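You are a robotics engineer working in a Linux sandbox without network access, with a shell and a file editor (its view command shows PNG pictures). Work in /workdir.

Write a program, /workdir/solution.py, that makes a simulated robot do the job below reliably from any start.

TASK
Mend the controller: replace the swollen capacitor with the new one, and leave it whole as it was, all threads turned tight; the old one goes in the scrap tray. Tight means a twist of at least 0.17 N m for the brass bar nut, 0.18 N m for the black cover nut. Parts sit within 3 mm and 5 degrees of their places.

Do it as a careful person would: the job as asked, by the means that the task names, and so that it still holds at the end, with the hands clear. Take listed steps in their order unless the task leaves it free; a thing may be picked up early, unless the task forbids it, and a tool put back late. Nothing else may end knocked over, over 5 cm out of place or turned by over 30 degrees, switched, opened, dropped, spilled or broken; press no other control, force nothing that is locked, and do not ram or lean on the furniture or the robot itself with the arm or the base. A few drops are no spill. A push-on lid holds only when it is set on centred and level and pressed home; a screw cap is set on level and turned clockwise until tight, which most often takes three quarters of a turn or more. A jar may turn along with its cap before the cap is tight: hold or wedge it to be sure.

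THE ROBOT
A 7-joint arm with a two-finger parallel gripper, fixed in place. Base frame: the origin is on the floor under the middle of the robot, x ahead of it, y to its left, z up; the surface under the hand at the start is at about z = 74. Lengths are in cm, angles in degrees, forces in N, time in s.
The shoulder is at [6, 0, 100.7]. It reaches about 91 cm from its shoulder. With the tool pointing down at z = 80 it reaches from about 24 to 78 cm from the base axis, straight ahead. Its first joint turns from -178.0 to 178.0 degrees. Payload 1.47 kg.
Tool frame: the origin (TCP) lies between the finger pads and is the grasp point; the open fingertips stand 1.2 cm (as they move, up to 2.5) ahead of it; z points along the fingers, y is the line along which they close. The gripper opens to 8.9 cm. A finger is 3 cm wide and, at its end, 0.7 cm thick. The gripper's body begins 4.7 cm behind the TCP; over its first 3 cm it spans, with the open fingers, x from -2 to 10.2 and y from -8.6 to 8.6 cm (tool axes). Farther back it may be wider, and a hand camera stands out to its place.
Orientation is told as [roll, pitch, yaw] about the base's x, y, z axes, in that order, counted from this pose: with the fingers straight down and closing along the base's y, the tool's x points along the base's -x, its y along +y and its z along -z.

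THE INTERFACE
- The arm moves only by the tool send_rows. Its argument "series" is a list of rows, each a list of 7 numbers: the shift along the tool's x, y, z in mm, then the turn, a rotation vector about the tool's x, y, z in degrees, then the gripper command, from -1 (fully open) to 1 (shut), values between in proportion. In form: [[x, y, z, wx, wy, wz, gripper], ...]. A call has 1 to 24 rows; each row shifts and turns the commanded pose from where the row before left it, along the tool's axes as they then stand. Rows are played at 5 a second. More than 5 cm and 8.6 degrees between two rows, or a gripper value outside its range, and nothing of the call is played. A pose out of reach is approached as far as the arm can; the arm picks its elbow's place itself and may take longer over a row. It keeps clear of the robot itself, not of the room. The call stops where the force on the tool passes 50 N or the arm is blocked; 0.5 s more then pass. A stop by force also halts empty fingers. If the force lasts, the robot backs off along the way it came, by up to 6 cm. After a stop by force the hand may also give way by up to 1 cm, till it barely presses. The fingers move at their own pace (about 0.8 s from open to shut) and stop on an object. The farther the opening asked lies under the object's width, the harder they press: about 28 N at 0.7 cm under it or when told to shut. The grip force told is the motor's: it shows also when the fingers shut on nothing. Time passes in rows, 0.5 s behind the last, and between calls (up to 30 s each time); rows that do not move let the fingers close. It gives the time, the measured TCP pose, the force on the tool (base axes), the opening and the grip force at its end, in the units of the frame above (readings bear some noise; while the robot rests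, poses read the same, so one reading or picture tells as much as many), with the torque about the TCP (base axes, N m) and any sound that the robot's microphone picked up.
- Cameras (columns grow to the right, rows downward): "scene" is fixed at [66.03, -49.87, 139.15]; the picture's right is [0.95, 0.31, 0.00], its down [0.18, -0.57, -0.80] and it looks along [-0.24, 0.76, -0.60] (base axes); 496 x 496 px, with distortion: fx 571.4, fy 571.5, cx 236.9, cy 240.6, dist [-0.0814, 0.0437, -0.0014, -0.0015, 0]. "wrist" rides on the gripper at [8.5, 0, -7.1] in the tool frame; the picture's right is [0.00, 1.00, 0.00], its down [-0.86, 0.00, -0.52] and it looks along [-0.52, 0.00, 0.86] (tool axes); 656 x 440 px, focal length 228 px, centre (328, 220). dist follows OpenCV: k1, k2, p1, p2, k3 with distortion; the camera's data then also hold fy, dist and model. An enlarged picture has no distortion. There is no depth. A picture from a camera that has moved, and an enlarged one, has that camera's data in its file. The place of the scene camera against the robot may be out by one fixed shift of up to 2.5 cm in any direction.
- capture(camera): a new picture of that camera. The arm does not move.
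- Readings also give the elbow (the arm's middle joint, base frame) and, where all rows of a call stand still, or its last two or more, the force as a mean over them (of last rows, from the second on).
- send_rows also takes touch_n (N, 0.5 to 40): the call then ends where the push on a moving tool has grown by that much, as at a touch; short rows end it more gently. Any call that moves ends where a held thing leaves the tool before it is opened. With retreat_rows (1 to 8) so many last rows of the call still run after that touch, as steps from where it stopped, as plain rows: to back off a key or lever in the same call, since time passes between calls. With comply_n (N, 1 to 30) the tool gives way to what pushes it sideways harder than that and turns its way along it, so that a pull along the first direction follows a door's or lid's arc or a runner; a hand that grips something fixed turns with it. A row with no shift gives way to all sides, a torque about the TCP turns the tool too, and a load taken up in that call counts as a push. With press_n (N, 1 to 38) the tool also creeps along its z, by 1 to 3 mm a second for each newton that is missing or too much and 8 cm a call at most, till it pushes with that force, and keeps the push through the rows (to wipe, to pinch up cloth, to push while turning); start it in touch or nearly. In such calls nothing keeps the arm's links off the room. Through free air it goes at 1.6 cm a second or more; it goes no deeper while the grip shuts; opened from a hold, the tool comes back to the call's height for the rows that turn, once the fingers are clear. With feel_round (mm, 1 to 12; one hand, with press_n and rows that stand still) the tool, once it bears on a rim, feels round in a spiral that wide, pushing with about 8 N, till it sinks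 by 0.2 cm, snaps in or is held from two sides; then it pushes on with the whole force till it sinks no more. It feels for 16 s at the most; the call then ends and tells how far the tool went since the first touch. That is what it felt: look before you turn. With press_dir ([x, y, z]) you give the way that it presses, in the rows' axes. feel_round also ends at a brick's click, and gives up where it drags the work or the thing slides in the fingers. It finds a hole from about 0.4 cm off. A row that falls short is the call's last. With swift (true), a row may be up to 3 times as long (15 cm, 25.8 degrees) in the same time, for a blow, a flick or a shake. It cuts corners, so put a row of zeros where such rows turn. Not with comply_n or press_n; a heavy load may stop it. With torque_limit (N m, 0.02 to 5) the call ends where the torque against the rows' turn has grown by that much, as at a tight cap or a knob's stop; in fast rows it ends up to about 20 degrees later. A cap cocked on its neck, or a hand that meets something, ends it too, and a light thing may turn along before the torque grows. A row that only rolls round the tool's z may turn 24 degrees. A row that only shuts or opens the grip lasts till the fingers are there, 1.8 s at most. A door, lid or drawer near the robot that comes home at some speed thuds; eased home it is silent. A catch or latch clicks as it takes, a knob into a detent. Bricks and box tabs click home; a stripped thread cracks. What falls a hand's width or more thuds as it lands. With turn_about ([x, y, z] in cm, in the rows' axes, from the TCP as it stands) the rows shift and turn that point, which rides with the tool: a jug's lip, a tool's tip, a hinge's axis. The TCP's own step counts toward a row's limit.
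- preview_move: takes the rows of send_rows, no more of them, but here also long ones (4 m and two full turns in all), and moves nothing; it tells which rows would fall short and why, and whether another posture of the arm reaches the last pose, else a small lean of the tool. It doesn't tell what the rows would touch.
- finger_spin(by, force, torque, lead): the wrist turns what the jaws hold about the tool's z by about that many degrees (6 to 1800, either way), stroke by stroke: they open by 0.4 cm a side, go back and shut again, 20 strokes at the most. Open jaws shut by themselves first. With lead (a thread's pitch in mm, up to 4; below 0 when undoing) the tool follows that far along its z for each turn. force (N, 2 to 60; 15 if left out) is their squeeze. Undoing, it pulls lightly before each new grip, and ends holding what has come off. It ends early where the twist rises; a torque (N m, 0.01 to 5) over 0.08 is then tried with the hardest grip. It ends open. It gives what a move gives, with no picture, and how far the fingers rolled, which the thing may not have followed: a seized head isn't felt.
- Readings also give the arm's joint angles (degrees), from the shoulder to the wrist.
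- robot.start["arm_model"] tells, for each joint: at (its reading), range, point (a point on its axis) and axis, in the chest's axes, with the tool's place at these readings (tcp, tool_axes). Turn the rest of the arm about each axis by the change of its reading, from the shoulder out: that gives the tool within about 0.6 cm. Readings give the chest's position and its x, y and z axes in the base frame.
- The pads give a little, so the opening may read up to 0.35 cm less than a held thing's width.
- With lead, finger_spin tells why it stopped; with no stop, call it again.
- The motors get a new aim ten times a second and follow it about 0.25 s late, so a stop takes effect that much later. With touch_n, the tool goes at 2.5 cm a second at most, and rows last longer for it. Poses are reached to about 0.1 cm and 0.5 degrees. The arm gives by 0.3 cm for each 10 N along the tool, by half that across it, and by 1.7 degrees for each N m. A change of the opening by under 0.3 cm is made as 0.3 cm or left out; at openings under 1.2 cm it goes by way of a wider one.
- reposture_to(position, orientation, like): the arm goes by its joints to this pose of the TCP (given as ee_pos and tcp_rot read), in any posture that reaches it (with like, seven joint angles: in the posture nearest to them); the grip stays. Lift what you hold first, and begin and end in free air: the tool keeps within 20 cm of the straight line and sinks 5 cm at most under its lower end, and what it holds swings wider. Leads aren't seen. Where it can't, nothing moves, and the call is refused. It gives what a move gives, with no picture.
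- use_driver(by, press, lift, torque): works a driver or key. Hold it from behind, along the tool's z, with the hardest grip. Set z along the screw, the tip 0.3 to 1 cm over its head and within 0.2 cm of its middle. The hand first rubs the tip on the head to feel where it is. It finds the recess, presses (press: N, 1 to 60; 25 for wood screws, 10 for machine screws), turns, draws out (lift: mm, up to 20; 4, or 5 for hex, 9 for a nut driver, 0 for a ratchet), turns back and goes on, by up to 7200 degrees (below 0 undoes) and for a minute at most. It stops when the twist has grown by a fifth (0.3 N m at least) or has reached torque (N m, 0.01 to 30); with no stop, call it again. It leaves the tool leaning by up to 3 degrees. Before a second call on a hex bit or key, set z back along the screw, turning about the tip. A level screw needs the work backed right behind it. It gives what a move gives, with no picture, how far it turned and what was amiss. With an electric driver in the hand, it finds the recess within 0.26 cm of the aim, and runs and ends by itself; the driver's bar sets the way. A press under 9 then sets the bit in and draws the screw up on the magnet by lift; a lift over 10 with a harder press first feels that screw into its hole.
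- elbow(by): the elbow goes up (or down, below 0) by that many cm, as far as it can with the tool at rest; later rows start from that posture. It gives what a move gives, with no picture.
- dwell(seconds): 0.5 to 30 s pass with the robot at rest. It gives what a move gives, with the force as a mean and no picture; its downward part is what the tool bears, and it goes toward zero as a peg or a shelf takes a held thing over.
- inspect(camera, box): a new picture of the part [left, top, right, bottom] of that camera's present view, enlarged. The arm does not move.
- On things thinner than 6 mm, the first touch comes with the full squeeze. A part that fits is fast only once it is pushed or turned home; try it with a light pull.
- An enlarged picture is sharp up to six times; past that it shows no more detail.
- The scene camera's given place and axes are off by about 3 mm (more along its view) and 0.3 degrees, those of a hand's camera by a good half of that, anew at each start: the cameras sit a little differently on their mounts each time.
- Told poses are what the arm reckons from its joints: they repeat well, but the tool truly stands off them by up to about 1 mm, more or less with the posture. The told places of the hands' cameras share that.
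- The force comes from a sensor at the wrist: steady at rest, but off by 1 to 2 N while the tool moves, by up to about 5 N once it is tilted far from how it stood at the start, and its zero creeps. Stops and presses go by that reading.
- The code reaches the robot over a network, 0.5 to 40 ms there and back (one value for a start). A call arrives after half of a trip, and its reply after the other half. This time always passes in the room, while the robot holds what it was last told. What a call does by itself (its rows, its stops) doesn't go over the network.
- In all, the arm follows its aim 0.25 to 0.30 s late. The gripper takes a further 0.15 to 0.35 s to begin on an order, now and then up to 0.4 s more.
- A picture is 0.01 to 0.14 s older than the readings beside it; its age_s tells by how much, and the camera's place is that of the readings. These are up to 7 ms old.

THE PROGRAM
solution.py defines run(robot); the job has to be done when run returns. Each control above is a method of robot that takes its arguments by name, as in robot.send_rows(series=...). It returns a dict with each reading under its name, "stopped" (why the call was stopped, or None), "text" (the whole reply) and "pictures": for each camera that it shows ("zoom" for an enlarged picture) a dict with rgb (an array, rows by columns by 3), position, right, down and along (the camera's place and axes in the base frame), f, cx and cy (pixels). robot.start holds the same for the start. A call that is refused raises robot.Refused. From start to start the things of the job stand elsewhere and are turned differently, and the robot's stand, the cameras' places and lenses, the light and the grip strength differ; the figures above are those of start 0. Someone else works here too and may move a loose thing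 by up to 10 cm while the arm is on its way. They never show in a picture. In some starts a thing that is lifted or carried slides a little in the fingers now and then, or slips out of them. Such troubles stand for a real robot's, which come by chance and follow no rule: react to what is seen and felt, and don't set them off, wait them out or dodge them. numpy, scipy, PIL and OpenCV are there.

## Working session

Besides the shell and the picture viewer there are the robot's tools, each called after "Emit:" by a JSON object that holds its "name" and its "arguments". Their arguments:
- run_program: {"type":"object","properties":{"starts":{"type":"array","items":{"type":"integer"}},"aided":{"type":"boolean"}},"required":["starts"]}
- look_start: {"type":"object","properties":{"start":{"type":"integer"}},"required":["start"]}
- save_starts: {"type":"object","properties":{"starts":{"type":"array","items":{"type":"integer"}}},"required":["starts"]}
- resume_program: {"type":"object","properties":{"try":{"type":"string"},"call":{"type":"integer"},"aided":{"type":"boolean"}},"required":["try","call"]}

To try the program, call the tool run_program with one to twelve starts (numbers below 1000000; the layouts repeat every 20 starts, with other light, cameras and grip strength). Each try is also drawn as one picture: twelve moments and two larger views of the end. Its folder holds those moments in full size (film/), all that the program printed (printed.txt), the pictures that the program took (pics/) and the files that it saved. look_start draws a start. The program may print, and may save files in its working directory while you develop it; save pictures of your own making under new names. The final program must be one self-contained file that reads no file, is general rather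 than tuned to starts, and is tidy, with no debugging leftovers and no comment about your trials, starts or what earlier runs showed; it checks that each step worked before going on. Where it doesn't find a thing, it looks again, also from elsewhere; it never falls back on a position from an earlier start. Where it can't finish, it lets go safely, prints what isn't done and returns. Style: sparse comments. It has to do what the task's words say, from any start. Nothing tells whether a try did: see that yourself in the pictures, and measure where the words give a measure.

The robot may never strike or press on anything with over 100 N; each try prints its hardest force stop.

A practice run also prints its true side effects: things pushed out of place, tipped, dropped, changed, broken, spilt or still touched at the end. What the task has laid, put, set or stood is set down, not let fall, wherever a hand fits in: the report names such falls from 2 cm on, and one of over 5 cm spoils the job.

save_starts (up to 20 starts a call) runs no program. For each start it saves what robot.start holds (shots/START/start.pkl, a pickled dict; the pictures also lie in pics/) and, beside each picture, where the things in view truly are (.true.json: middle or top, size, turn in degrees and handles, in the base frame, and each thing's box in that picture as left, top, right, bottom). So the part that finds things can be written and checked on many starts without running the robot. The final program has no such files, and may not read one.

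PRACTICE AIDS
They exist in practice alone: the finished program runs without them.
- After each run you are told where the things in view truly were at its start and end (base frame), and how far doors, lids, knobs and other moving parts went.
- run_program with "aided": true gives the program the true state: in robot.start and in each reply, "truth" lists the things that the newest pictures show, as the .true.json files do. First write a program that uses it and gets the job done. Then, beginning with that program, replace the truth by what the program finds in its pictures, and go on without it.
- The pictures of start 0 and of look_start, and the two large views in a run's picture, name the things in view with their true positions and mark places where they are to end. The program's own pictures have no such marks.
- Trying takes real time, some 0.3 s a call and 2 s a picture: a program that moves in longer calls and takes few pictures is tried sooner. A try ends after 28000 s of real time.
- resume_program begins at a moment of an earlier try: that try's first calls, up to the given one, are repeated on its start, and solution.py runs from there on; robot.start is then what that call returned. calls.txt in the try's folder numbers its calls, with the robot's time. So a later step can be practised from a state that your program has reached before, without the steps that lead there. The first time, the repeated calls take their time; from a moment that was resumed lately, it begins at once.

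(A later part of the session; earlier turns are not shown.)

```bash
cd /workdir && cat dev/f_hand.py dev/g_eye.py
```

```text
class Hand(Arm):
    """Moves about the kit and carries its parts. The hold is the load's pose in the tool's frame."""

    def __init__(self, robot, kit):
        super().__init__(robot)
        self.kit, self.failures = kit, []
        self.load, self.hold, self.held_width = None, None, 0.0

    def play(self, rows, **options):
        played, part = super().play(rows, **options), self.load
        if part and ('left the tool' in self.text or self.width < self.held_width - 0.6):
            self.release('astray')
            part.place = self.kit.relief(part).settle(part.points, part.place)
            raise Trouble(f'the {part.name} slipped out')
        return played

    def travel(self, goal, opening=FULL_OPENING):
        """Goes to the goal, or as near above it as is clear, passing just over the things on the way."""
        if abs(self.joints[2]) > 30 and not self.load:
            self.untwist()
        opening = 0.0 if self.load else opening
        points = np.vstack([hand_points(self.width),
                            apply(self.hold, self.load.points) if self.load else hand_points(opening)])
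        relief = self.kit.relief(self.load, margin=1)
        floors = [relief.settle(points, tool)[2, 3] + CLEARANCE for tool in (self.tool, *self.path(goal, 1.0))]
        end = max(floors[-1], goal[2, 3])
        cruise = max(*floors, end, min(self.tool[2, 3], BOARD_HEIGHT + 17))
        if self.tool[2, 3] < max(floors) - 0.3:
            self.glide(at_height(self.tool, max(floors)))
        if not self.go(at_height(goal, cruise)):
            raise Trouble('the arm was stopped on its way')
        if opening != self.opening:
            self.grip(opening)
        if end < cruise - 0.3:
            self.glide(at_height(goal, end))

    def strains(self, tools, part, width):
        """How awkward each pose is, by crowding, reach, the last joint's stop, lean and the turn to get there."""
        costs = np.array([200 * max(0, forearm_span(tool) - LONGEST_SPAN) + max(0, abs(wrist_at(tool)) - 145) ** 2
                          + tilt_of(tool @ TOOL_DOWN) ** 2 / 20 + abs(self.turn_to(tool)) / 200 for tool in tools])
        points = np.vstack([hand_points(width), hand_points(width + 1.4)])
        for margin, weight in (0, 120), (0.4, 30):
            relief = self.kit.relief(part, margin=margin)
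            costs += [weight * np.sqrt(max(0, relief.depths(apply(tool, points)).max() + 0.2)) for tool in tools]
        return costs

    def best_grasp(self, part, targets):
        """The grasp that suits both ends of the way. A stray part may be taken off its middle, higher or aslant."""
        changes = lattice(steps(0.5, 0.25) * min(part.size, 5), (0, 0.3, 0.6), steps(45, 15))
        grasps, costs = [], []
        for slide, rise, lean in changes if part.state == 'astray' else [(0, 0, 0)]:
            change = pose((slide, 0, 2.5 - rise - abs(lean) / 42)) @ tipped(lean) @ pose((0, 0, -2.5))
            for grasp in [part.foot @ pose(yaw=yaw) @ usual @ change for yaw in part.yaws for usual in part.grasps]:
                grasps.append(grasp)
                costs.append(8 * abs(slide) + 30 * rise + 1000 * (part.width(inverse(grasp) @ part.place) < 1)
                             + 100 * sum(gap(grasp, failed) < 1 for failed in self.failures))
        width = part.width(inverse(part.foot @ part.grasps[0]) @ part.place)
        costs += self.strains(grasps, part, width)
        best = np.argsort(costs)[:500]
        there = [target @ inverse(part.place) @ grasps[index] for index in best for target in targets]
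        return grasps[best[np.argmin(costs[best] + self.strains(there, part, width).reshape(len(best), -1).min(1))]]

    def best_target(self, targets):
        tools = [target @ inverse(self.hold) for target in targets]
        return targets[self.strains(tools, self.load, self.width).argmin()]

    def take(self, part, grasp):
        hold = inverse(grasp) @ part.place
        width = part.width(hold)
        if distance(grasp, within_reach(grasp)) > 0.25:
            raise Trouble(f'the {part.name} is out of reach')
        self.travel(grasp, width + 1.1)
        if self.feel(grasp, 5, step=0.3):
            self.grip(0)
        if not 0.7 * width < self.width < width + 0.4:
            self.grip(width + 1.1)
            self.failures.append(grasp)
            part.doubt()
            raise Trouble(f'the fingers did not get hold of the {part.name}')
        self.load, self.hold, self.held_width = part, hold, self.width

    def lower(self, target):
        """Brings the load straight down on the target and tells whether it came to bear."""
        goal = target @ inverse(self.hold)
        self.go(at_height(goal, self.tool[2, 3]))
        return not (self.feel(shifted(goal, 0.6 * UP), 5, step=0.25) and self.feel(shifted(goal, -0.8 * UP), 3))

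    def release(self, state):
        part, self.load = self.load, None
        part.state = state
        part.put(self.tool @ self.hold)
        self.grip(self.held_width + 1)

    def regrip(self, goal):
        self.opening = self.held_width + 0.7
        self.play([self.row(), *self.roll_rows(-self.turn_to(goal))])
        if distance(self.tool, goal) > 0.08:
            self.go(goal, touch_n=6)
        self.grip(0)

    def tug(self):
        """Tells whether the load comes away under a light pull."""
        start = self.tool
        self.feel(shifted(start, 0.9 * UP), 4, step=0.1)
        if self.tool[2, 3] > start[2, 3] + 0.7:
            return True
        self.go(start)
        return False


class Eye:
    """Finds the parts in the pictures."""

    def __init__(self, robot, hand, kit):
        self.robot, self.hand, self.kit = robot, hand, kit
        self.camera, self.camera_tool = View(robot.capture(camera='wrist')['pictures']['wrist']), hand.tool
        self.mount_error, self.gains = np.zeros(3), 1.0

    def look(self, part=None, around=None, margin=1.5):
        """A picture from the wrist, enlarged around some points, in which other things may hide the part."""
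        hand, size = self.hand, self.camera.size
        hand.rest()
        if around is None:
            picture = self.robot.capture(camera='wrist')['pictures']['wrist']
        else:
            points = (around[:, None] + lattice((-margin, margin), (-margin, margin))).reshape(-1, 3)
            pixels = self.camera.project(apply(self.camera_tool @ inverse(hand.tool), points)).clip(0, size)
            half = size / 2 * max(1 / 6, *np.ptp(pixels, axis=0) / size)
            centre = np.clip((pixels.min(0) + pixels.max(0)) / 2, half, size - half)
            box = [int(round(value)) for value in (*centre - half, *centre + half)]
            picture = self.robot.inspect(camera='wrist', box=box)['pictures']['zoom']
        screens = [*self.kit.bodies(part, hand.load), (finger_solids(hand.width), hand.tool)]
        if hand.load not in (None, part):
            screens.append((hand.load.solids, hand.tool @ hand.hold))
        return View(picture, hand.tool[:3, :3] @ self.mount_error, self.gains, screens)

    def view_of(self, part, height, beyond, yaw, margin=1.5):
        points = apply(part.place, part.points)
        over = pointing_down((*part.place[:2, 3], points[:, 2].max() + height), yaw)
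        self.hand.travel(over @ pose((-beyond, 0, 0)))
        return self.look(part, points, margin)

    def calibrate(self):
        """Finds the camera's colour cast and its seat on the mount from the fingers against the grey cover."""
        hand = self.hand
        hand.travel(self.kit.cover.place @ pointing_down((-6, 0, 17.5), 0), 4.5)
        view = self.look(around=apply(hand.tool, lattice((-2, 2), (-3, 3), (-1, 2.5))), margin=0.5)
        view.screens = ()
        seen, support = refine(finger_solids(hand.width), hand.tool, [view], [0.3] * 3 + [0.01] * 3, hand.tool, 0.6)
        if support < 0.25:
            raise Trouble('the fingers did not show against the cover')
        self.mount_error = self.mount_error + (inverse(seen) @ hand.tool)[:3, 3]
        self.gains = 155 / np.percentile(view.rgb, 60, axis=(0, 1))

    def locate(self, part):
        if part.state == 'seated' and part is not self.kit.controller:
            self.locate(self.kit.controller)
        if part.state == 'astray' or not self.spot(part):
            part.doubt()
            self.seek(part, part.place)
            if not self.spot(part):
                self.seek(part, part.place)

    def spot(self, part):
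        """Looks for the part where it should be and notes its exact place."""
        height = 0 if self.hand.load else 4 + 0.55 * part.size
        views = [self.view_of(part, height, 8.5 - 0.62 * part.size, self.kit.heading(part))]
        guesses = [turned(part.place, yaw * UP) for yaw in (0, -3, 3, -6, 6)]
        _, place = search(part.solids, guesses, views, 1.5, part.fine_step)[0]
        place, _ = refine(part.solids, place, views, [1, 1, 0.001, 0.001, 0.001, 3], reach=0.3)
        return self.accept(part, self.match(part, place, views), place)

    def match(self, part, place, views):
        return self.kit.plausibility(part, place) * search(part.solids, [place], views, 0, part.fine_step)[0][0]

    def accept(self, part, match, place):
        if match > part.good_match:
            self.kit.note(part, place)
        return match > part.good_match

    def seek(self, part, near):
        """Examines one candidate after the other until there is no doubt, or else takes the best of them."""
        last, best = part.place, (0, None)
        for guess in self.scan(part, near):
            best = max(best, self.examine(part, guess), key=lambda entry: entry[0])
            part.place = last
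            if best[0] > part.good_match + 0.12:
                break
        if not self.accept(part, *best):
            raise Trouble(f'the {part.name} was not found')

    def scan(self, part, near):
        """Yields candidates seen from high up, first around a likely place and then farther to both sides."""
        if self.kit.bench.place is None:
            others = [pose(SHOULDER, swing) @ shifted(near, -SHOULDER) for swing in (25, -25, 50, -50)]
        else:
            others = sorted((self.kit.bench.place @ pose((x, -4, 0)) for x in (-26, 0, 24)), key=partial(distance, near))
        for station in near, *others:
            station = at_height(station, BOARD_HEIGHT)
            self.hand.travel(pointing_down((*station[:2, 3], OUTLOOK_HEIGHT), bearing(station) - 90))
            view = self.look(part, station[None, :3, 3], 14 + part.size)
            places = self.candidates(part, view, station[:3, 3] + lattice(steps(5, 5), steps(5, 5)))
            yield from sorted(places[:4], key=lambda place: distance(place, station) > 14 + part.size)

    def candidates(self, part, view, spots=()):
        """Places where the picture may show the part, at patches of its colour or at given spots, the best first."""
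        mark, relief = [solid for solid in part.solids if solid.colour][-1], self.kit.relief(part)
        centre, radius = mark.corners.mean(0), np.sqrt(np.ptp(mark.corners[:, :2], axis=0).prod()) / 2
        height = apply(part.stance(0), centre)[2]
        patches = view.patches(mark.colour, radius, height, relief)
        found, places = [], []
        for spot in [*patches[self.kit.has_room(part, patches + height * UP)][:8], *spots]:
            spot = spot + relief.depths(spot) * UP
            guesses = [shifted(guess, (spot - apply(guess, centre)) * (1, 1, 0))
                       for attitude in part.attitudes[:2] for guess in part.all_round(spot, attitude)]
            _, place = search(part.solids, guesses, [view], 2.5, part.coarse_step)[0]
            found += search(part.solids, [place], [view], 0, part.coarse_step)
        for match, place in sorted(found, key=lambda entry: -entry[0]):
            if match > 0.2 and all(distance(place, other) > 2 for other in places):
                places.append(place)
        return places

    def examine(self, part, guess):
        """Looks at a spot from four sides and from above, and fits the part there at any height and in any attitude."""
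        part.place, height, step = guess, 6 + part.size, part.coarse_step
        sides = [*[(3 - 0.7 * height, side) for side in (45, 135, -135, -45)], (6, -90)]
        views = [self.view_of(part, height, beyond, bearing(guess) + side, margin=3) for beyond, side in sides]
        spot, radius = part.foot[:3, 3], 1.5 + 0.3 * part.size
        heights = np.arange(BOARD_HEIGHT - 1 - spot[2], self.kit.relief(part, margin=3).depths(spot) + 1, step)

        def fits(guesses, heights, count):
            found = search(part.solids, guesses, views, radius, step, heights)
            found[3:] = sorted(found[3:], key=lambda entry: -entry[0] * self.kit.plausibility(part, entry[1]))
            return [refine(part.solids, place, views, [1, 1, 1, 15, 15, 15], reach=2 * step)[0]
                    for _, place in found[:count]]

        def evidence(place):
            return self.match(part, place, views) ** 3 * sum(len(view.outline(part.solids, place)[0]) for view in views)

        places = [fits([pitched(place, pitch) for place in part.all_round(spot, attitude)], heights, 1)[0]
                  for pitch, attitude in zip((45, 0, 0), (0, *part.attitudes))]
        for pitches, count in (steps(60, 15), 6), ((0, 180), 24):
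            leaning = [pitched(place, pitch) @ tipped(roll)
                       for place in places for pitch in pitches for roll in range(0, 360, 30)]
            places = [max(*places, *fits(leaning, steps(3, step), count), key=evidence)]
        return self.match(part, *places, views), *places

    def check_hold(self):
        """Measures how the load has slid and tilted in the fingers."""
        hand, part = self.hand, self.hand.load
        views = [self.look(part, apply(hand.tool @ hand.hold, part.points), 0.7)]
        pads, spread = hand.tool @ pose((0, 0, 1.8)), [0.1 if isinstance(part, Nut) else 0.2, 0.03, 0.4, 0.3, 3, 0.5]
        fits = [refine(part.solids, hand.tool @ shifted(hand.hold, slide * UP), views, spread, pads, 0.4)
                for slide in (0, 0.4, 0.8)]
        place, support = max(fits, key=lambda fit: fit[1])
        if support > GOOD_SUPPORT:
            hand.hold = inverse(hand.tool) @ place

    def stud_seat(self, nut):
        """The nut's seat, centred on the stud's tip as seen from straight above."""
        kit, seat = self.kit, self.kit.seat(nut)
        self.hand.travel(seat @ pointing_down((8.5, 0, 6), 0))
        view = self.look(kit.chassis, seat[None, :3, 3])
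        place, support = refine([drum(0.29, (-0.3, -0.3))], seat, [view], [0.3] * 2 + [0.001] * 4, reach=0.2)
        return place if support > GOOD_SUPPORT else seat
```

```bash
cd /workdir && cat dev/h_job.py; cat dev/z_dev.py dev/x_drop.py dev/mk.sh dev/lg.sh
```

```text
class Job:
    """The steps of the repair. Each of them can start again from whatever a failed try has left."""

    def __init__(self, robot):
        self.robot, self.kit = robot, Kit()
        self.hand = Hand(robot, self.kit)
        self.eye = Eye(robot, self.hand, self.kit)
        self.overviews = []

    def steps(self):
        kit = self.kit
        in_the_way = [kit.cover_nut, kit.cover, kit.bar_nut, kit.bar]
        return [('finding the things', self.survey),
                *[(f'taking off the {part.name}', partial(self.put_aside, part)) for part in in_the_way],
                (f'scrapping the {kit.old.name}', self.scrap),
                *[(f'fitting the {part.name}', partial(self.fit, part)) for part in (kit.new, *in_the_way[::-1])]]

    def attempt(self, name, step):
        for _ in range(5):
            try:
                step()
                return True
            except (Trouble, self.robot.Refused) as trouble:
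                print(f'While {name}: {trouble}.')
                self.empty_hand()
        return False

    def empty_hand(self):
        hand = self.hand
        with suppress(Trouble, self.robot.Refused):
            if hand.load and hand.load.state == 'held':
                self.set_down(self.parking_places(hand.load), 0.8)
                hand.release('astray')
        with suppress(Trouble, self.robot.Refused):
            if hand.load:
                hand.feel(at_height(hand.tool, BOARD_HEIGHT), 4, step=0.3)
                hand.release('seated' if hand.load.state == 'seated' else 'astray')

    def withdraw(self):
        with suppress(Trouble, self.robot.Refused):
            self.hand.glide(at_height(self.hand.tool, OUTLOOK_HEIGHT))

    def survey(self):
        hand, eye, kit = self.hand, self.eye, self.kit
        hand.untwist()
        for part in kit.parts:
            part.place = None
        hints = eye.candidates(kit.cover, View(self.robot.capture(camera='scene')['pictures']['scene']))
        eye.seek(kit.cover, hints[0] if hints else pose(SHOULDER + (45, 0, 0)))
        kit.bench.place = kit.chassis.place
        eye.calibrate()
        self.overviews = []
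        for x in -24, 12:
            hand.travel(at_height(kit.chassis.place @ pointing_down((x, -8, 0), 0), OUTLOOK_HEIGHT))
            self.overviews.append(eye.look())
        outlook = hand.tool
        eye.seek(kit.tray, outlook)
        eye.seek(kit.new, outlook)
        kit.cradle.place = kit.new.place

    def parking_places(self, part):
        """Spots to leave the part at, the handiest first, each with the turns that it may have there."""
        home = self.kit.cradle.place
        # A capacitor that has slid along its cradle goes by way of the board, as the ribs would block the fingers.
        if part is self.kit.new and not 1 <= distance(part.place, home) < 6:
            rolls = [30 * np.sign(part.attitude)] if distance(part.place, home) < 1 else steps(30, 30)
            return [[home @ tipped(part.attitude - roll) for roll in rolls]]
        relief, ranked = self.kit.relief(part, margin=1.5), []
        for offset in lattice(steps(24, 2), steps(24, 2)):
            foot = self.kit.chassis.place @ shifted(part.parking, offset)
            floor = apply(foot, part.points * (0.9, 0.9, 0))
            bare = np.any([view.frames(floor) & view.coloured('blue', floor) for view in self.overviews], axis=0)
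            barred = relief.depths(floor).max() > 0.2 or forearm_span(foot @ part.grasps[0]) > LONGEST_SPAN
            ranked.append((np.linalg.norm(offset) + 100 * barred - 40 * bare.mean(), foot))
        return [part.lying(foot) for _, foot in sorted(ranked, key=lambda entry: entry[0])[:4]]

    def pick(self, part, targets):
        if isinstance(part, Nut) and part.state == 'seated':
            self.undo(part)
        else:
            self.hand.take(part, self.hand.best_grasp(part, targets))
        part.state = 'held'

    def set_down(self, places, tolerance):
        """Tries one place after the other until the load comes to bear at its due height."""
        hand = self.hand
        for targets in places:
            target = hand.best_target(targets)
            hand.travel(target @ inverse(hand.hold))
            self.eye.check_hold()
            if hand.lower(target):
                self.eye.check_hold()
                place = hand.tool @ hand.hold
                if abs(place[2, 3] - target[2, 3]) < tolerance:
                    hand.hold = inverse(hand.tool) @ at_height(place, target[2, 3])
                    return
        raise Trouble(f'the {hand.load.name} did not go down to its place')

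    def carry(self, part, places, state):
        self.pick(part, places[0])
        self.set_down(places, 0.4 if state == 'seated' else 0.8)
        self.hand.release(state)

    def put_aside(self, part):
        """Gets the part to lie upright and out of the way, wherever and however it lies now."""
        for moves in range(8):
            self.eye.locate(part)
            places = self.parking_places(part)
            in_the_clear = any(gap(part.place, place) < 2 for place in places[0])
            if tilt_of(part.place) < 1 and (part.state == 'parked' or moves and in_the_clear):
                part.state = 'parked'
                return
            if part.attitude and isinstance(part, Nut):
                self.turn_nut_over(part)
            elif part.attitude and part is self.kit.bar and in_the_clear:
                self.push_bar_over(part)
            else:
                self.carry(part, places, 'parked' if part.state == 'seated' else 'astray')
        raise Trouble(f'the {part.name} does not come to lie upright')

    def scrap(self):
        old, tray = self.kit.old, self.kit.tray

        def places():
            return [[tray.place @ pose((0, y, 0.4), yaw) @ old.stance(old.attitude) for yaw in (-90, 90)]
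                    for y in (0, 0.5, -0.5)]

        def scrapped():
            self.eye.locate(old)
            return np.all(abs(apply(inverse(tray.place), old.place[:3, 3]) - (0, 0, 2.6)) < (4, 3, 0.5))

        if not scrapped():
            self.pick(old, places()[0])
            self.eye.locate(tray)
            self.set_down(places(), 0.8)
            self.hand.release('parked')
            if not scrapped():
                raise Trouble(f'the {old.name} is not in the tray')

    def fit(self, part):
        eye, kit = self.eye, self.kit
        if part.state != 'parked':
            self.put_aside(part)
        eye.locate(kit.controller)
        seat = eye.stud_seat(part) if isinstance(part, Nut) else kit.seat(part)
        self.put_aside(part)
        if isinstance(part, Nut):
            self.screw_on(part, seat)
            eye.locate(kit.controller)
            seat = kit.seat(part)
        else:
            self.carry(part, [[seat @ pose(nudge, yaw) for yaw in part.yaws] for nudge in NUDGES], 'seated')
        part.place = seat
        if not eye.spot(part) or distance(part.place, seat) > 0.35:
            part.state = 'seated' if isinstance(part, Nut) else 'astray'
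            raise Trouble(f'the {part.name} does not sit in its place')

    def stroke_start(self, nut, place, sense):
        """The grasp from which a stroke begins; the sense is 1 for tightening and -1 for undoing."""
        grasp = place @ inverse(nut.stance(0)) @ nut.grasps[0]
        return pointing_down(grasp[:3, 3], yaw_of(self.kit.chassis.place) - 90 + sense * nut.stroke / 2)

    def undo(self, nut):
        hand, start = self.hand, self.stroke_start(nut, nut.place, -1)
        hand.take(nut, start)
        for turn in range(nut.stroke, MOST_THREAD_TURN, nut.stroke):
            hand.roll(-nut.stroke, THREAD_LEAD)
            if not nut.stroke < turn < LEAST_THREAD_TURN and hand.tug():
                return
            hand.regrip(shifted(start, min(THREAD_LEAD * turn / 360, THREAD_LENGTH) * UP))
        raise Trouble(f'the {nut.name} does not come off')

    def screw_on(self, nut, seat):
        hand, mouth = self.hand, shifted(seat, THREAD_LENGTH * UP)
        start, idle = self.stroke_start(nut, mouth, 1), hand.twist
        self.pick(nut, [turned(mouth, yaw * UP) for yaw in nut.yaws])
        twists = []
        for turn in range(self.start_thread(nut, mouth, start), MOST_THREAD_TURN, nut.stroke):
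            hand.regrip(shifted(start, -min(THREAD_LEAD * turn / 360, THREAD_LENGTH) * UP))
            early = turn < LEAST_THREAD_TURN
            for piece in [nut.stroke] if early else [12] * (nut.stroke // 12):
                hand.roll(piece, THREAD_LEAD)
                twists.append(hand.twist - idle)
                if early and twists[-1] > TIGHT:
                    raise Trouble(f'the {nut.name} binds before it is down')
                if twists[-1] > 1.6 * TIGHT or sum(twist > TIGHT for twist in twists[-6:]) >= 3:
                    hand.release('seated')
                    return
        raise Trouble(f'the {nut.name} does not get tight')

    def start_thread(self, nut, mouth, start):
        """Sets the nut on the stud and turns it under a light push until it withstands a pull. Returns the turn."""
        hand, strokes = self.hand, 400 // nut.stroke + 1
        for nudge in NUDGES:
            self.set_down([[pose(apply(mouth, nudge), yaw_of(start @ hand.hold))]], 1.0)
            for stroke in range(strokes):
                if stroke:
                    hand.regrip(shifted(start, mouth[:3, :3] @ nudge))
                hand.roll(nut.stroke, press_n=4)
            if not hand.tug():
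                nut.state = 'seated'
                return strokes * nut.stroke
        raise Trouble(f'the {nut.name} does not catch its thread')

    def turn_nut_over(self, nut):
        """Gives the nut a quarter turn on top of the cover, where the leaning hand has room."""
        stage, attitude = self.kit.cover.place @ pose((6, -3.8, 9)), nut.attitude
        foot = pose((*nut.place[:2, 3], stage[2, 3]), yaw_of(stage if attitude == 180 else nut.foot))
        if distance(foot, stage) > 2 or abs(wrap(yaw_of(foot) - yaw_of(stage))) > 20:
            self.carry(nut, [nut.lying(stage) if attitude == 180 else [stage @ nut.stance(90)]], 'astray')
            return
        # The head is held where the corners of the fingers clear the ground at both leans.
        head, leans = (0, 0, 0.25), np.radians([60, -30])
        heights = [apply(nut.stance(angle), head)[2] for angle in (attitude, attitude - 90)]
        downward = np.c_[-np.sin(leans), np.cos(leans)]
        x, z = np.linalg.solve(downward, abs(downward) @ (1.5, 2.5) + 0.1 - heights)
        nut.place = foot @ nut.stance(attitude)
        self.hand.take(nut, pointing_down(apply(nut.place, head), yaw_of(foot)) @ tipped(60) @ pose((-x, 0, -z)))
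        nut.state = 'held'
        self.set_down([[stage @ nut.stance(attitude - 90)]], 0.8)
        self.hand.release('astray')

    def push_bar_over(self, bar):
        """Sweeps the open fingers across the bar, one on each side of its knob, away from the table's edge."""
        hand, bar.state = self.hand, 'astray'
        way = bar.foot[:3, 0] * np.sign(bar.foot[:3, 0] @ self.kit.bench.place[:3, 1])
        starts = [shifted(bar.foot @ pointing_down((0, 0, 3.7), yaw), -3.2 * way) for yaw in (0, 180)]
        start = starts[hand.strains(starts, bar, 4).argmin()]
        hand.travel(start, 5)
        hand.glide(start, 6)
        hand.feel(shifted(start, 4.5 * way), 8, step=0.3)


def run(robot):
    job = Job(robot)
    remaining = job.steps()
    while remaining and job.attempt(*remaining[0]):
        remaining.pop(0)
    job.withdraw()
    print(f'Not done: {", ".join(name for name, _ in remaining)}.' if remaining else 'The controller is mended.')


# ---- development harness ----
import pickle, time, traceback
NAMES = {'cover': 'controller cover', 'chassis': 'controller chassis', 'cover nut': 'black cover nut', 'bar nut': 'brass bar nut',
         'clamp bar': 'red clamp bar', 'swollen capacitor': 'swollen capacitor', 'new capacitor': 'new capacitor', 'scrap tray': 'scrap tray'}
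CENTRE = {'cover': (0, 0, 5.6), 'chassis': (0, 0, 5.2), 'scrap tray': (0, 0, 1.7), 'new capacitor': (0, .6, 0), 'swollen capacitor': (0, .6, 0)}
np.set_printoptions(precision=2, suppress=True, linewidth=200)
FAULTS = globals().get('FAULTS', [])


class Spy:
    def __init__(s, robot):
        s.r = robot; s.start = robot.start; s.Refused = robot.Refused; s.T = {}; s.n = 0; s.calls = 0; s.t = 0; s.job = None
        s.f = open('log.txt', 'w'); s.g = open('joints.txt', 'w'); s.note(robot.start); s.hook = None; s.last = robot.start

    def note(s, rep):
        s.t = rep.get('time_s', s.t)
        for t in rep.get('truth', []):
            if 'centre' in t: s.T[t['name']] = t

    def log(s, *a):
        print(f'{s.t:6.0f} c{s.calls} p{s.n}', *a, file=s.f, flush=True)

    def __getattr__(s, name):
        def call(**kw):
            if s.hook and name == 'send_rows':
                rep = s.hook(kw)
                if rep: return rep
            rep = getattr(s.r, name)(**kw); s.calls += 1; s.note(rep)
            if 'ee_pos' in rep: s.last = rep
            if name in ('capture', 'inspect'):
                pic = dict(list(rep['pictures'].values())[0] if name == 'capture' else rep['pictures']['zoom'])
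                pic['png'] = cv2.imencode('.png', pic.pop('rgb')[:, :, ::-1])[1]; s.n += 1
                j = s.job
                if j: pic.update(tool=j.hand.tool, width=j.hand.width, mount=j.eye.mount_error, gains=j.eye.gains, load=j.hand.load and j.hand.load.name, hold=j.hand.hold,
                                 parts={p.name: (p.place, p.state) for p in j.kit.parts})
                pickle.dump(dict(pic, known=dict(s.T), truth=rep.get('truth'), calls=s.calls), open(f'{s.n:03d}.pkl', 'wb'))
            elif rep.get('stopped') and 'as much as was asked' not in str(rep['stopped']): s.log('STOP', rep['stopped'], rep['force'])
            if 'out of reach' in rep.get('text', ''): s.log('SHORT', [l for l in rep['text'].split('\n') if 'out of reach' in l], rep['joint angles'])
            if 'joint angles' in rep: print(s.calls, name, rep['ee_pos'], rep['tcp_rot'], rep['joint angles'], rep['grip_width'], rep['force'], rep['ft_torque'], file=s.g, flush=True)
            if 'heard' in rep.get('text', ''): s.log('SOUND', [l for l in rep['text'].split('\n') if 'heard' in l])
            return rep
        return call

    def error(s, part, place):
        t = s.T.get(NAMES.get(part.name)); k = s.job.kit.chassis.place
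        k = np.eye(4) if k is None else k
        c = apply(place, CENTRE.get(part.name, (0, 0, 0)))
        out = f'at {apply(inverse(k), c)} yaw {wrap(yaw_of(place) - yaw_of(k)):.1f} tilt {tilt_of(place):.0f}'
        if t: out += f' | err {(c - t["centre"]) @ k[:3, :3]} dyaw {wrap(yaw_of(place) - t["yaw"], 90):.1f} ttilt {t["tilt"]}'
        return out


def trace(cls, name, text):
    inner = getattr(cls, name)
    def wrapped(self, *a, **k):
        t = time.process_time(); r = inner(self, *a, **k)
        SPY.log(name, text(self, r, *a), f'[{time.process_time() - t:.0f}s]' if time.process_time() - t > 3 else '')
        return r
    setattr(cls, name, wrapped)


def kit_tool(h, tool):
    k = h.kit.chassis.place
    return f'{apply(inverse(k), tool[:3, 3])} yaw {wrap(yaw_of(tool) - yaw_of(k)):.0f} tilt {tilt_of(tool @ TOOL_DOWN):.0f}'

_refine = refine
SUPPORTS = []
def refine(*a, **k):
    r = _refine(*a, **k); SUPPORTS.append(r[1]); return r

trace(Eye, 'accept', lambda s, r, part, m, place: f'{part.name} {r} {m:.2f} ' + (f'att {part.attitude} {SPY.error(part, place)}' if r else ''))
trace(Eye, 'candidates', lambda s, r, part, view, *a: f'{part.name} {[apply(inverse(s.kit.chassis.place if s.kit.chassis.place is not None else np.eye(4)), p[:3, 3]).round(1).tolist() for p in r[:3]]}')
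trace(Eye, 'examine', lambda s, r, part, guess: f'{part.name} {r[0]:.2f} {SPY.error(part, r[1])}')
trace(Eye, 'calibrate', lambda s, r: f'{s.mount_error} {SUPPORTS[-1]:.2f}')
trace(Eye, 'check_hold', lambda s, r: f'{s.hand.load.name} {max(SUPPORTS[-3:]):.2f} hold {s.hand.hold[:3, 3]} {SPY.error(s.hand.load, s.hand.tool @ s.hand.hold)}')
trace(Eye, 'stud_seat', lambda s, r, nut: f'{SUPPORTS[-1]:.2f} moved {(inverse(s.kit.seat(nut)) @ r)[:3, 3]}')
trace(Hand, 'take', lambda s, r, part, g: f'{part.name} w {s.width} {kit_tool(s, g)} off {(inverse(g) @ s.tool)[:3, 3]}')
trace(Hand, 'lower', lambda s, r, target: f'{r} {(inverse(target) @ s.tool @ s.hold)[:3, 3]} F {SPY.last["force"]} {kit_tool(s, s.tool)}')
trace(Hand, 'untwist', lambda s, r: f'{s.joints}')
trace(Job, 'attempt', lambda s, r, name, step: f'=========== {name} {r}')
_roll, _tug = Hand.roll, Hand.tug
def roll(self, by, lead=0.0, **o):
    r = _roll(self, by, lead, **o); print(f'{by:.0f}:{self.twist:.2f}', end=' ', file=SPY.f); return r
def tug(self):
    r = _tug(self); print('TUG', r, end='\n' if r else ' ', file=SPY.f); return r
Hand.roll, Hand.tug = roll, tug
_init = Job.__init__
def init(self, robot):
    _init(self, robot); SPY.job = self
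Job.__init__ = init
_tinit = Trouble.__init__
def tinit(self, *a):
    _tinit(self, *a); SPY.log('TROUBLE', *a, '<', ' '.join(f.name for f in traceback.extract_stack()[-8:-1] if f.name != 'wrapped'))
Trouble.__init__ = tinit
_run = run


def run(robot):
    global SPY
    SPY = Spy(robot)
    if 'prepare' in globals(): prepare()
    _run(SPY)
    print('time', SPY.t, 'calls', SPY.calls, 'cpu', round(time.process_time()))


def prepare():
    rng = np.random.default_rng(int(SPY.start['pictures']['scene']['rgb'].sum()) + SEED)
    done = set()
    def hook(kw):
        h = SPY.job and SPY.job.hand
        if not h or not h.load or h.load.state != 'held': return
        names = [f.name for f in traceback.extract_stack()]
        key = (h.load.name, 'fit' in names)
        if key in done or 'travel' not in names or 'touch_n' in kw: return
        done.add(key)
        if rng.random() > CHANCE.get(h.load.name, 0): return
        rows = [list(r) for r in kw['series']]; k = rng.integers(len(rows))
        rows = rows[:k + 3]
        for r in rows[k:]: r[6] = 1 - 2 * (h.width + 1.5) / 8.9
        SPY.log('INJECT drop', key, k, len(kw['series']))
        SPY.r.send_rows(series=rows); SPY.r.dwell(seconds=1)
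        rep = SPY.r.send_rows(series=[[0, 0, 0, 0, 0, 0, rows[-1][6]]]); SPY.calls += 3; SPY.note(rep)
        return dict(rep, text='the held thing left the tool', stopped='left the tool')
    SPY.hook = hook


SEED = 1
CHANCE = {'cover nut': .35, 'bar nut': .35, 'clamp bar': .4, 'cover': .3, 'swollen capacitor': .4, 'new capacitor': .7}
#!/bin/bash
# mk.sh            -> clean program; mk.sh dev [extra] -> with harness
cd /workdir
cat dev/[a-h]_*.py > dev/clean.py
if [ "$1" = dev ]; then cat dev/clean.py dev/z_dev.py $2 > solution.py; elif [ "$1" = final ]; then cp dev/clean.py solution.py; fi
python -m py_compile dev/clean.py solution.py; wc -l dev/clean.py
#!/bin/bash
# lg.sh folder : compact log
sed -E 's/ +[0-9]+ c[0-9]+ p[0-9]+ STOP stopped in row [0-9]+: the force on the tool changed.*$//' $1/log.txt | sed -E 's/-?[0-9]+:-?0\.0[0-9] //g; s/TUG (False|True) ?//g; s/  +/ /g' | grep -v '^ *$'
```

```bash
cd /workdir && for s in 303 307; do echo "== $s"; bash dev/lg.sh runs/032_start$s | grep -n -E "INJECT|TROUBLE|=====|SOUND" | cut -c1-200 | head -40; done
```

```text
== 303
15: 142 c81 p23 attempt =========== finding the things True [69s]
19: 278 c138 p25 INJECT drop ('cover nut', False) 18 24
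20: 286 c142 p25 TROUBLE the cover nut slipped out < attempt put_aside carry set_down travel go play
34: 469 c220 p41 attempt =========== taking off the cover nut True [52s]
41: 511 c246 p45 attempt =========== taking off the cover True 
45: 696 c381 p47 INJECT drop ('bar nut', False) 0 4
46: 701 c385 p47 TROUBLE the bar nut slipped out < attempt put_aside carry set_down travel go play
70: 1402 c670 p121 TROUBLE the bar nut was not found < run run attempt put_aside locate seek
96: 2147 c964 p195 TROUBLE the bar nut was not found < run run attempt put_aside locate seek
122: 2896 c1256 p269 TROUBLE the bar nut was not found < run run attempt put_aside locate seek
148: 3639 c1557 p343 TROUBLE the bar nut was not found < run run attempt put_aside locate seek
149: 3639 c1557 p343 attempt =========== taking off the bar nut False [1103s]
== 307
15: 140 c78 p23 attempt =========== finding the things True [67s]
23: 311 c155 p28 attempt =========== taking off the cover nut True [4s]
31: 362 c183 p32 attempt =========== taking off the cover True 
39: 569 c336 p37 attempt =========== taking off the bar nut True [4s]
43: 592 c350 p39 INJECT drop ('clamp bar', False) 0 11
44: 597 c354 p39 TROUBLE the clamp bar slipped out < attempt put_aside carry set_down travel go play
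96: 1226 c644 p102 attempt =========== taking off the clamp bar True [175s]
100: 1250 c657 p104 INJECT drop ('swollen capacitor', False) 4 12
101: 1256 c661 p104 TROUBLE the swollen capacitor slipped out < scrap locate spot view_of travel go play
113: 1365 c713 p115 attempt =========== scrapping the swollen capacitor True [60s]
121: 1416 c742 p120 attempt =========== fitting the new capacitor True 
125: 1443 c755 p122 INJECT drop ('clamp bar', True) 3 11
126: 1448 c759 p122 TROUBLE the clamp bar slipped out < attempt fit carry set_down travel go play
147: 1647 c858 p143 attempt =========== fitting the clamp bar True [46s]
152: 1674 c875 p146 INJECT drop ('bar nut', True) 6 9
153: 1679 c879 p146 TROUBLE the bar nut slipped out < fit screw_on start_thread set_down travel go play
180: 2412 c1152 p215 TROUBLE the bar nut was not found < run attempt fit put_aside locate seek
209: 3239 c1453 p289 TROUBLE the bar nut was not found < run attempt fit put_aside locate seek
241: 4162 c1791 p373 TROUBLE the bar nut was not found < run attempt fit put_aside locate seek
272: 5056 c2107 p452 TROUBLE the bar nut was not found < run attempt fit put_aside locate seek
273: 5056 c2107 p452 attempt =========== fitting the bar nut False [1181s]
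```

```bash
cd /workdir && for s in 304 310; do echo "== $s"; bash dev/lg.sh runs/032_start$s | tail -42 | cut -c1-220; done
```

```text
== 304
 350 c176 p30 lower True [-0.02 0.01 -0.24] F [-0.2, -0.7, -2.6] [-26.65 2.01 11.89] yaw -0 tilt 0 
 352 c178 p31 check_hold cover 0.79 hold [-0.68 0.03 12.15] at [-26.04 2.05 5.35] yaw -0.0 tilt 0 | err [ 0.01 -0.07 -0.25] dyaw -0.4 ttilt 0 
 366 c182 p31 untwist [66.7, 8.7, 1.8, 81.4, -0.3, 89.8, -89.8] 
 370 c186 p32 accept cover True 0.70 att 0 at [-25.97 2.16 5.6 ] yaw 0.0 tilt 0 | err [-0. -0.02 -0. ] dyaw -0.3 ttilt 0 
 370 c186 p32 attempt =========== taking off the cover True 
 374 c189 p33 accept chassis True 0.74 att 0 at [ 0. -0. 5.2] yaw 0.0 tilt 0 | err [-0.06 -0.05 -0. ] dyaw -0.3 ttilt 0 
 379 c193 p34 accept bar nut True 0.98 att 0 at [-2.19 -5.74 6.7 ] yaw -0.1 tilt 0 | err [-0.01 -0.09 -0.1 ] dyaw -0.4 ttilt 0 
 390 c198 p34 take bar nut w 2.43 [-2.19 -5.74 8.75] yaw -132 tilt 0 off [-0.02 0. -0.05] 
 560 c319 p35 check_hold bar nut 0.76 hold [0.01 0.01 2.15] at [ 4.98 -12.52 2.18] yaw 150.1 tilt 0 | err [-0.16 -0.09 -0.22] dyaw -18.2 ttilt 1 
 566 c323 p35 lower True [-0.01 -0.02 -0.21] F [0.1, -0.4, -0.6] [ 5.05 -12.51 2.79] yaw 5 tilt 1 
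 567 c325 p36 check_hold bar nut 0.78 hold [0.03 0.03 2.12] at [ 5.01 -12.48 0.67] yaw 150.0 tilt 0 | err [-0.13 -0.05 -0.23] dyaw -18.3 ttilt 1 
 574 c331 p37 accept bar nut True 0.96 att 0 at [ 5. -12.45 0.85] yaw -36.9 tilt 0 | err [-0.14 -0.02 0.05] dyaw -26.2 ttilt 0 
 574 c331 p37 attempt =========== taking off the bar nut True [3s]
 581 c335 p38 accept chassis True 0.75 att 0 at [ 0. -0. 5.2] yaw 0.0 tilt 0 | err [-0.1 -0.06 -0. ] dyaw -0.3 ttilt 0 
 585 c339 p39 accept clamp bar True 0.94 att 0 at [-2.21 -1.61 6.55] yaw 0.0 tilt 0 | err [-0.13 -0.21 0.05] dyaw -0.2 ttilt 0 
 596 c344 p39 take clamp bar w 1.2 [-2.21 -1.61 8.7 ] yaw -90 tilt 0 off [-0.04 -0.03 0.04] 
 597 c345 p39 INJECT drop ('clamp bar', False) 5 11
 603 c349 p39 TROUBLE the clamp bar slipped out < attempt put_aside carry set_down travel go play
 610 c353 p40 candidates clamp bar [[-0.3, -13.4, 0.8], [2.5, -11.9, 0.8], [-4.6, -15.3, -0.1]] 
 635 c370 p45 examine clamp bar 0.87 at [ 0.2 -12.3 1.27] yaw 120.7 tilt 53 | err [-0.08 -0.07 -0.23] dyaw 0.4 ttilt 54 [19s]
 635 c370 p45 accept clamp bar True 0.87 att 0 at [ 0.2 -12.3 1.27] yaw 120.7 tilt 53 | err [-0.08 -0.07 -0.23] dyaw 0.4 ttilt 54 
 658 c374 p46 accept clamp bar True 0.92 att 0 at [ 0.17 -12.27 1.27] yaw -59.3 tilt 53 | err [-0.11 -0.04 -0.23] dyaw 0.4 ttilt 54 
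 674 c381 p46 TROUBLE the fingers did not get hold of the clamp bar < attempt put_aside carry pick take
 684 c386 p47 candidates clamp bar [[0.5, -12.7, 0.8], [-1.8, -14.1, 0.8], [2.2, -11.6, 0.8]] 
 709 c393 p48 untwist [26.6, -29.2, -0.7, 119.4, -0.1, 89.6, -89.7] 
 726 c406 p52 examine clamp bar 0.86 at [ 0.2 -12.29 1.28] yaw 120.7 tilt 53 | err [-0.08 -0.06 -0.22] dyaw 0.5 ttilt 54 [20s]
 726 c406 p52 accept clamp bar True 0.86 att 0 at [ 0.2 -12.29 1.28] yaw 120.7 tilt 53 | err [-0.08 -0.06 -0.22] dyaw 0.5 ttilt 54 
 751 c410 p53 accept clamp bar True 0.93 att 0 at [ 0.18 -12.3 1.28] yaw -59.3 tilt 53 | err [-0.1 -0.07 -0.22] dyaw 0.4 ttilt 54 
 766 c416 p53 TROUBLE the fingers did not get hold of the clamp bar < attempt put_aside carry pick take
 775 c421 p54 candidates clamp bar [[0.2, -12.4, 0.8], [-1.5, -14.0, 0.8], [2.2, -11.6, 0.8]] 
 800 c428 p55 untwist [27.4, -28.6, -0.7, 119.0, -0.2, 89.7, -89.6] 
 818 c441 p59 examine clamp bar 0.86 at [ 0.21 -12.29 1.29] yaw 120.7 tilt 53 | err [-0.08 -0.06 -0.21] dyaw 0.4 ttilt 54 [19s]
 818 c441 p59 accept clamp bar True 0.86 att 0 at [ 0.21 -12.29 1.29] yaw 120.7 tilt 53 | err [-0.08 -0.06 -0.21] dyaw 0.4 ttilt 54 
 841 c445 p60 accept clamp bar True 0.92 att 0 at [ 0.18 -12.29 1.29] yaw -59.3 tilt 53 | err [-0.1 -0.06 -0.21] dyaw 0.4 ttilt 54 
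 860 c453 p60 TROUBLE the fingers did not get hold of the clamp bar < attempt put_aside carry pick take
 870 c458 p61 candidates clamp bar [[0.8, -13.1, 0.8], [-1.2, -14.4, 0.8], [2.9, -11.7, 0.8]] 
 895 c465 p62 untwist [25.8, -29.6, -0.5, 119.4, -0.2, 90.3, -89.6] 
 913 c478 p66 examine clamp bar 0.88 at [ 0.5 -12.77 1.26] yaw 124.6 tilt 57 | err [-0.1 -0.01 -0.24] dyaw 0.3 ttilt 59 [19s]
 913 c478 p66 accept clamp bar True 0.88 att -106 at [ 0.5 -12.77 1.26] yaw 124.6 tilt 57 | err [-0.1 -0.01 -0.24] dyaw 0.3 ttilt 59 
 936 c482 p67 accept clamp bar True 0.92 att -106 at [ 0.46 -12.75 1.26] yaw -55.4 tilt 57 | err [-0.14 0.01 -0.24] dyaw 0.4 ttilt 59 
 948 c488 p67 TROUBLE the fingers did not get hold of the clamp bar < attempt put_aside carry pick take
 948 c488 p67 attempt =========== taking off the clamp bar False [89s]
== 310
 1193 c596 p93 take clamp bar w 1.2 [-2.14 -1.47 8.7 ] yaw -90 tilt 0 off [-0.02 -0.02 -0.09] 
 1202 c601 p94 check_hold clamp bar 0.71 hold [0.14 0.02 2.16] at [ -5.8 -14. 2.37] yaw 90.1 tilt 0 | err [ 0.03 -0. 0.07] dyaw 0.3 ttilt 0 
 1207 c605 p94 lower True [ 0.01 -0.02 0.09] F [-0.4, -0.2, 1.2] [ -6.12 -13.98 3.25] yaw -180 tilt 0 
 1208 c607 p95 check_hold clamp bar 0.71 hold [ 0.09 -0. 2.16] at [ -6.03 -13.97 1.09] yaw 90.1 tilt 0 | err [ 0.02 -0.03 0.09] dyaw 0.4 ttilt 0 
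 1220 c613 p96 accept clamp bar True 0.95 att 0 at [ -6.08 -14.05 1. ] yaw 90.1 tilt 0 | err [-0.03 -0.11 0. ] dyaw 0.3 ttilt 0 
 1220 c613 p96 attempt =========== taking off the clamp bar True [3s]
 1223 c616 p97 accept chassis True 0.77 att 0 at [-0. 0. 5.2] yaw 0.0 tilt 0 | err [-0.03 -0.15 -0. ] dyaw 0.2 ttilt 0 
 1228 c620 p98 accept swollen capacitor True 0.76 att 0 at [-3.37 -1.37 3.2 ] yaw -89.4 tilt 0 | err [-0.03 0.04 -0. ] dyaw 0.9 ttilt 90 
 1239 c625 p98 take swollen capacitor w 4.48 [-4.47 -1.39 4.4 ] yaw 1 tilt 0 off [-0.01 -0.01 0.03] 
 1251 c630 p99 accept scrap tray True 0.81 att 0 at [ 24.7 -10.59 1.65] yaw -179.9 tilt 0 | err [ 0.09 -0.24 -0.05] dyaw 0.4 ttilt 0 
 1255 c634 p100 check_hold swollen capacitor 0.52 hold [-0.51 -0. 1.08] at [ 25.3 -10.58 4.33] yaw -90.0 tilt 0 | err [ 0.05 -0.05 0.03] dyaw 0.2 ttilt 90 
 1261 c638 p100 lower True [-0.01 0.04 0.08] F [-1.0, 0.0, 1.1] [ 24.22 -10.58 3.77] yaw 0 tilt 0 
 1262 c640 p101 check_hold swollen capacitor 0.55 hold [-0.47 -0. 1.1 ] at [ 25.31 -10.57 2.71] yaw -89.6 tilt 1 | err [-0.09 -0.05 0.11] dyaw -0.4 ttilt 90 
 1270 c646 p102 accept swollen capacitor True 0.74 att 0 at [ 25.31 -10.64 2.61] yaw -90.0 tilt 0 | err [-0.02 -0.05 0.01] dyaw -0.8 ttilt 90 
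 1270 c646 p102 attempt =========== scrapping the swollen capacitor True [4s]
 1275 c649 p103 accept chassis True 0.78 att 0 at [-0. 0. 5.2] yaw 0.0 tilt 0 | err [-0.05 -0.13 0. ] dyaw 0.2 ttilt 0 
 1282 c653 p104 accept new capacitor True 0.88 att 0 at [23.22 4.52 2.55] yaw -90.0 tilt 0 | err [ 0.01 -0.04 -0.05] dyaw 0.2 ttilt 90 
 1292 c658 p104 take new capacitor w 4.48 [22.12 4.52 3.75] yaw 0 tilt 0 off [ 0.08 0.01 -0.13] 
 1298 c659 p104 INJECT drop ('new capacitor', True) 6 10
 1304 c663 p104 TROUBLE the new capacitor slipped out < attempt fit carry set_down travel go play
 1308 c667 p105 candidates new capacitor [[-0.2, 5.3, 2.8], [2.3, -0.6, 11.6], [-5.3, -0.6, 2.8]] 
 1338 c685 p110 examine new capacitor 0.84 at [-0.91 5.63 3.78] yaw 43.2 tilt 82 | err [ 0.05 -0.03 -0.02] dyaw 22.4 ttilt 78 [50s]
 1338 c685 p110 accept new capacitor True 0.84 att 90 at [-0.91 5.63 3.78] yaw 43.2 tilt 82 | err [ 0.05 -0.03 -0.02] dyaw 22.4 ttilt 78 
 1372 c689 p111 accept new capacitor True 0.87 att 90 at [-0.94 5.59 3.78] yaw 42.5 tilt 82 | err [ 0.02 -0.07 -0.02] dyaw 21.7 ttilt 78 
 1390 c696 p111 TROUBLE the fingers did not get hold of the new capacitor < attempt fit put_aside carry pick take
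 1402 c702 p112 candidates new capacitor [[-0.2, 4.8, 2.8], [5.9, 2.0, 2.8], [-5.3, 2.6, 2.8]] 
 1432 c720 p117 examine new capacitor 0.84 at [-0.92 5.61 3.78] yaw 42.8 tilt 92 | err [ 0.04 -0.05 -0.02] dyaw 22.1 ttilt 78 [48s]
 1432 c720 p117 accept new capacitor True 0.84 att 90 at [-0.92 5.61 3.78] yaw 42.8 tilt 92 | err [ 0.04 -0.05 -0.02] dyaw 22.1 ttilt 78 
 1466 c724 p118 accept new capacitor True 0.83 att 90 at [-0.94 5.6 3.78] yaw 42.6 tilt 88 | err [ 0.02 -0.06 -0.02] dyaw 21.8 ttilt 78 
 1484 c732 p118 TROUBLE the fingers did not get hold of the new capacitor < attempt fit put_aside carry pick take
 1495 c738 p119 candidates new capacitor [[-0.2, 4.9, 2.8], [5.9, 2.0, 2.8], [-5.3, 2.7, 2.8]] 
 1532 c755 p123 untwist [33.0, 5.5, 2.4, 85.4, -0.1, 89.3, -89.7] 
 1536 c758 p124 examine new capacitor 0.83 at [-0.89 5.65 3.77] yaw 43.0 tilt 91 | err [ 0. -0.09 -0.03] dyaw 22.2 ttilt 78 [46s]
 1536 c758 p124 accept new capacitor True 0.83 att 90 at [-0.89 5.65 3.77] yaw 43.0 tilt 91 | err [ 0. -0.09 -0.03] dyaw 22.2 ttilt 78 
 1570 c762 p125 accept new capacitor True 0.83 att 90 at [-0.91 5.61 3.77] yaw 42.5 tilt 89 | err [-0.02 -0.12 -0.03] dyaw 21.8 ttilt 78 
 1592 c770 p125 TROUBLE the fingers did not get hold of the new capacitor < attempt fit put_aside carry pick take
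 1607 c776 p126 candidates new capacitor [[-0.2, 4.9, 2.8], [5.9, 1.4, 2.8], [4.9, 5.2, 7.0]] 
 1637 c794 p131 examine new capacitor 0.85 at [-0.9 5.64 3.78] yaw 43.0 tilt 86 | err [-0.01 -0.09 -0.02] dyaw 22.2 ttilt 78 [49s]
 1637 c794 p131 accept new capacitor True 0.85 att 90 at [-0.9 5.64 3.78] yaw 43.0 tilt 86 | err [-0.01 -0.09 -0.02] dyaw 22.2 ttilt 78 
 1670 c798 p132 accept new capacitor True 0.84 att 90 at [-0.92 5.62 3.78] yaw 42.6 tilt 86 | err [-0.03 -0.11 -0.02] dyaw 21.8 ttilt 78 
 1692 c806 p132 TROUBLE the fingers did not get hold of the new capacitor < attempt fit put_aside carry pick take
 1692 c806 p132 attempt =========== fitting the new capacitor False [216s]
```

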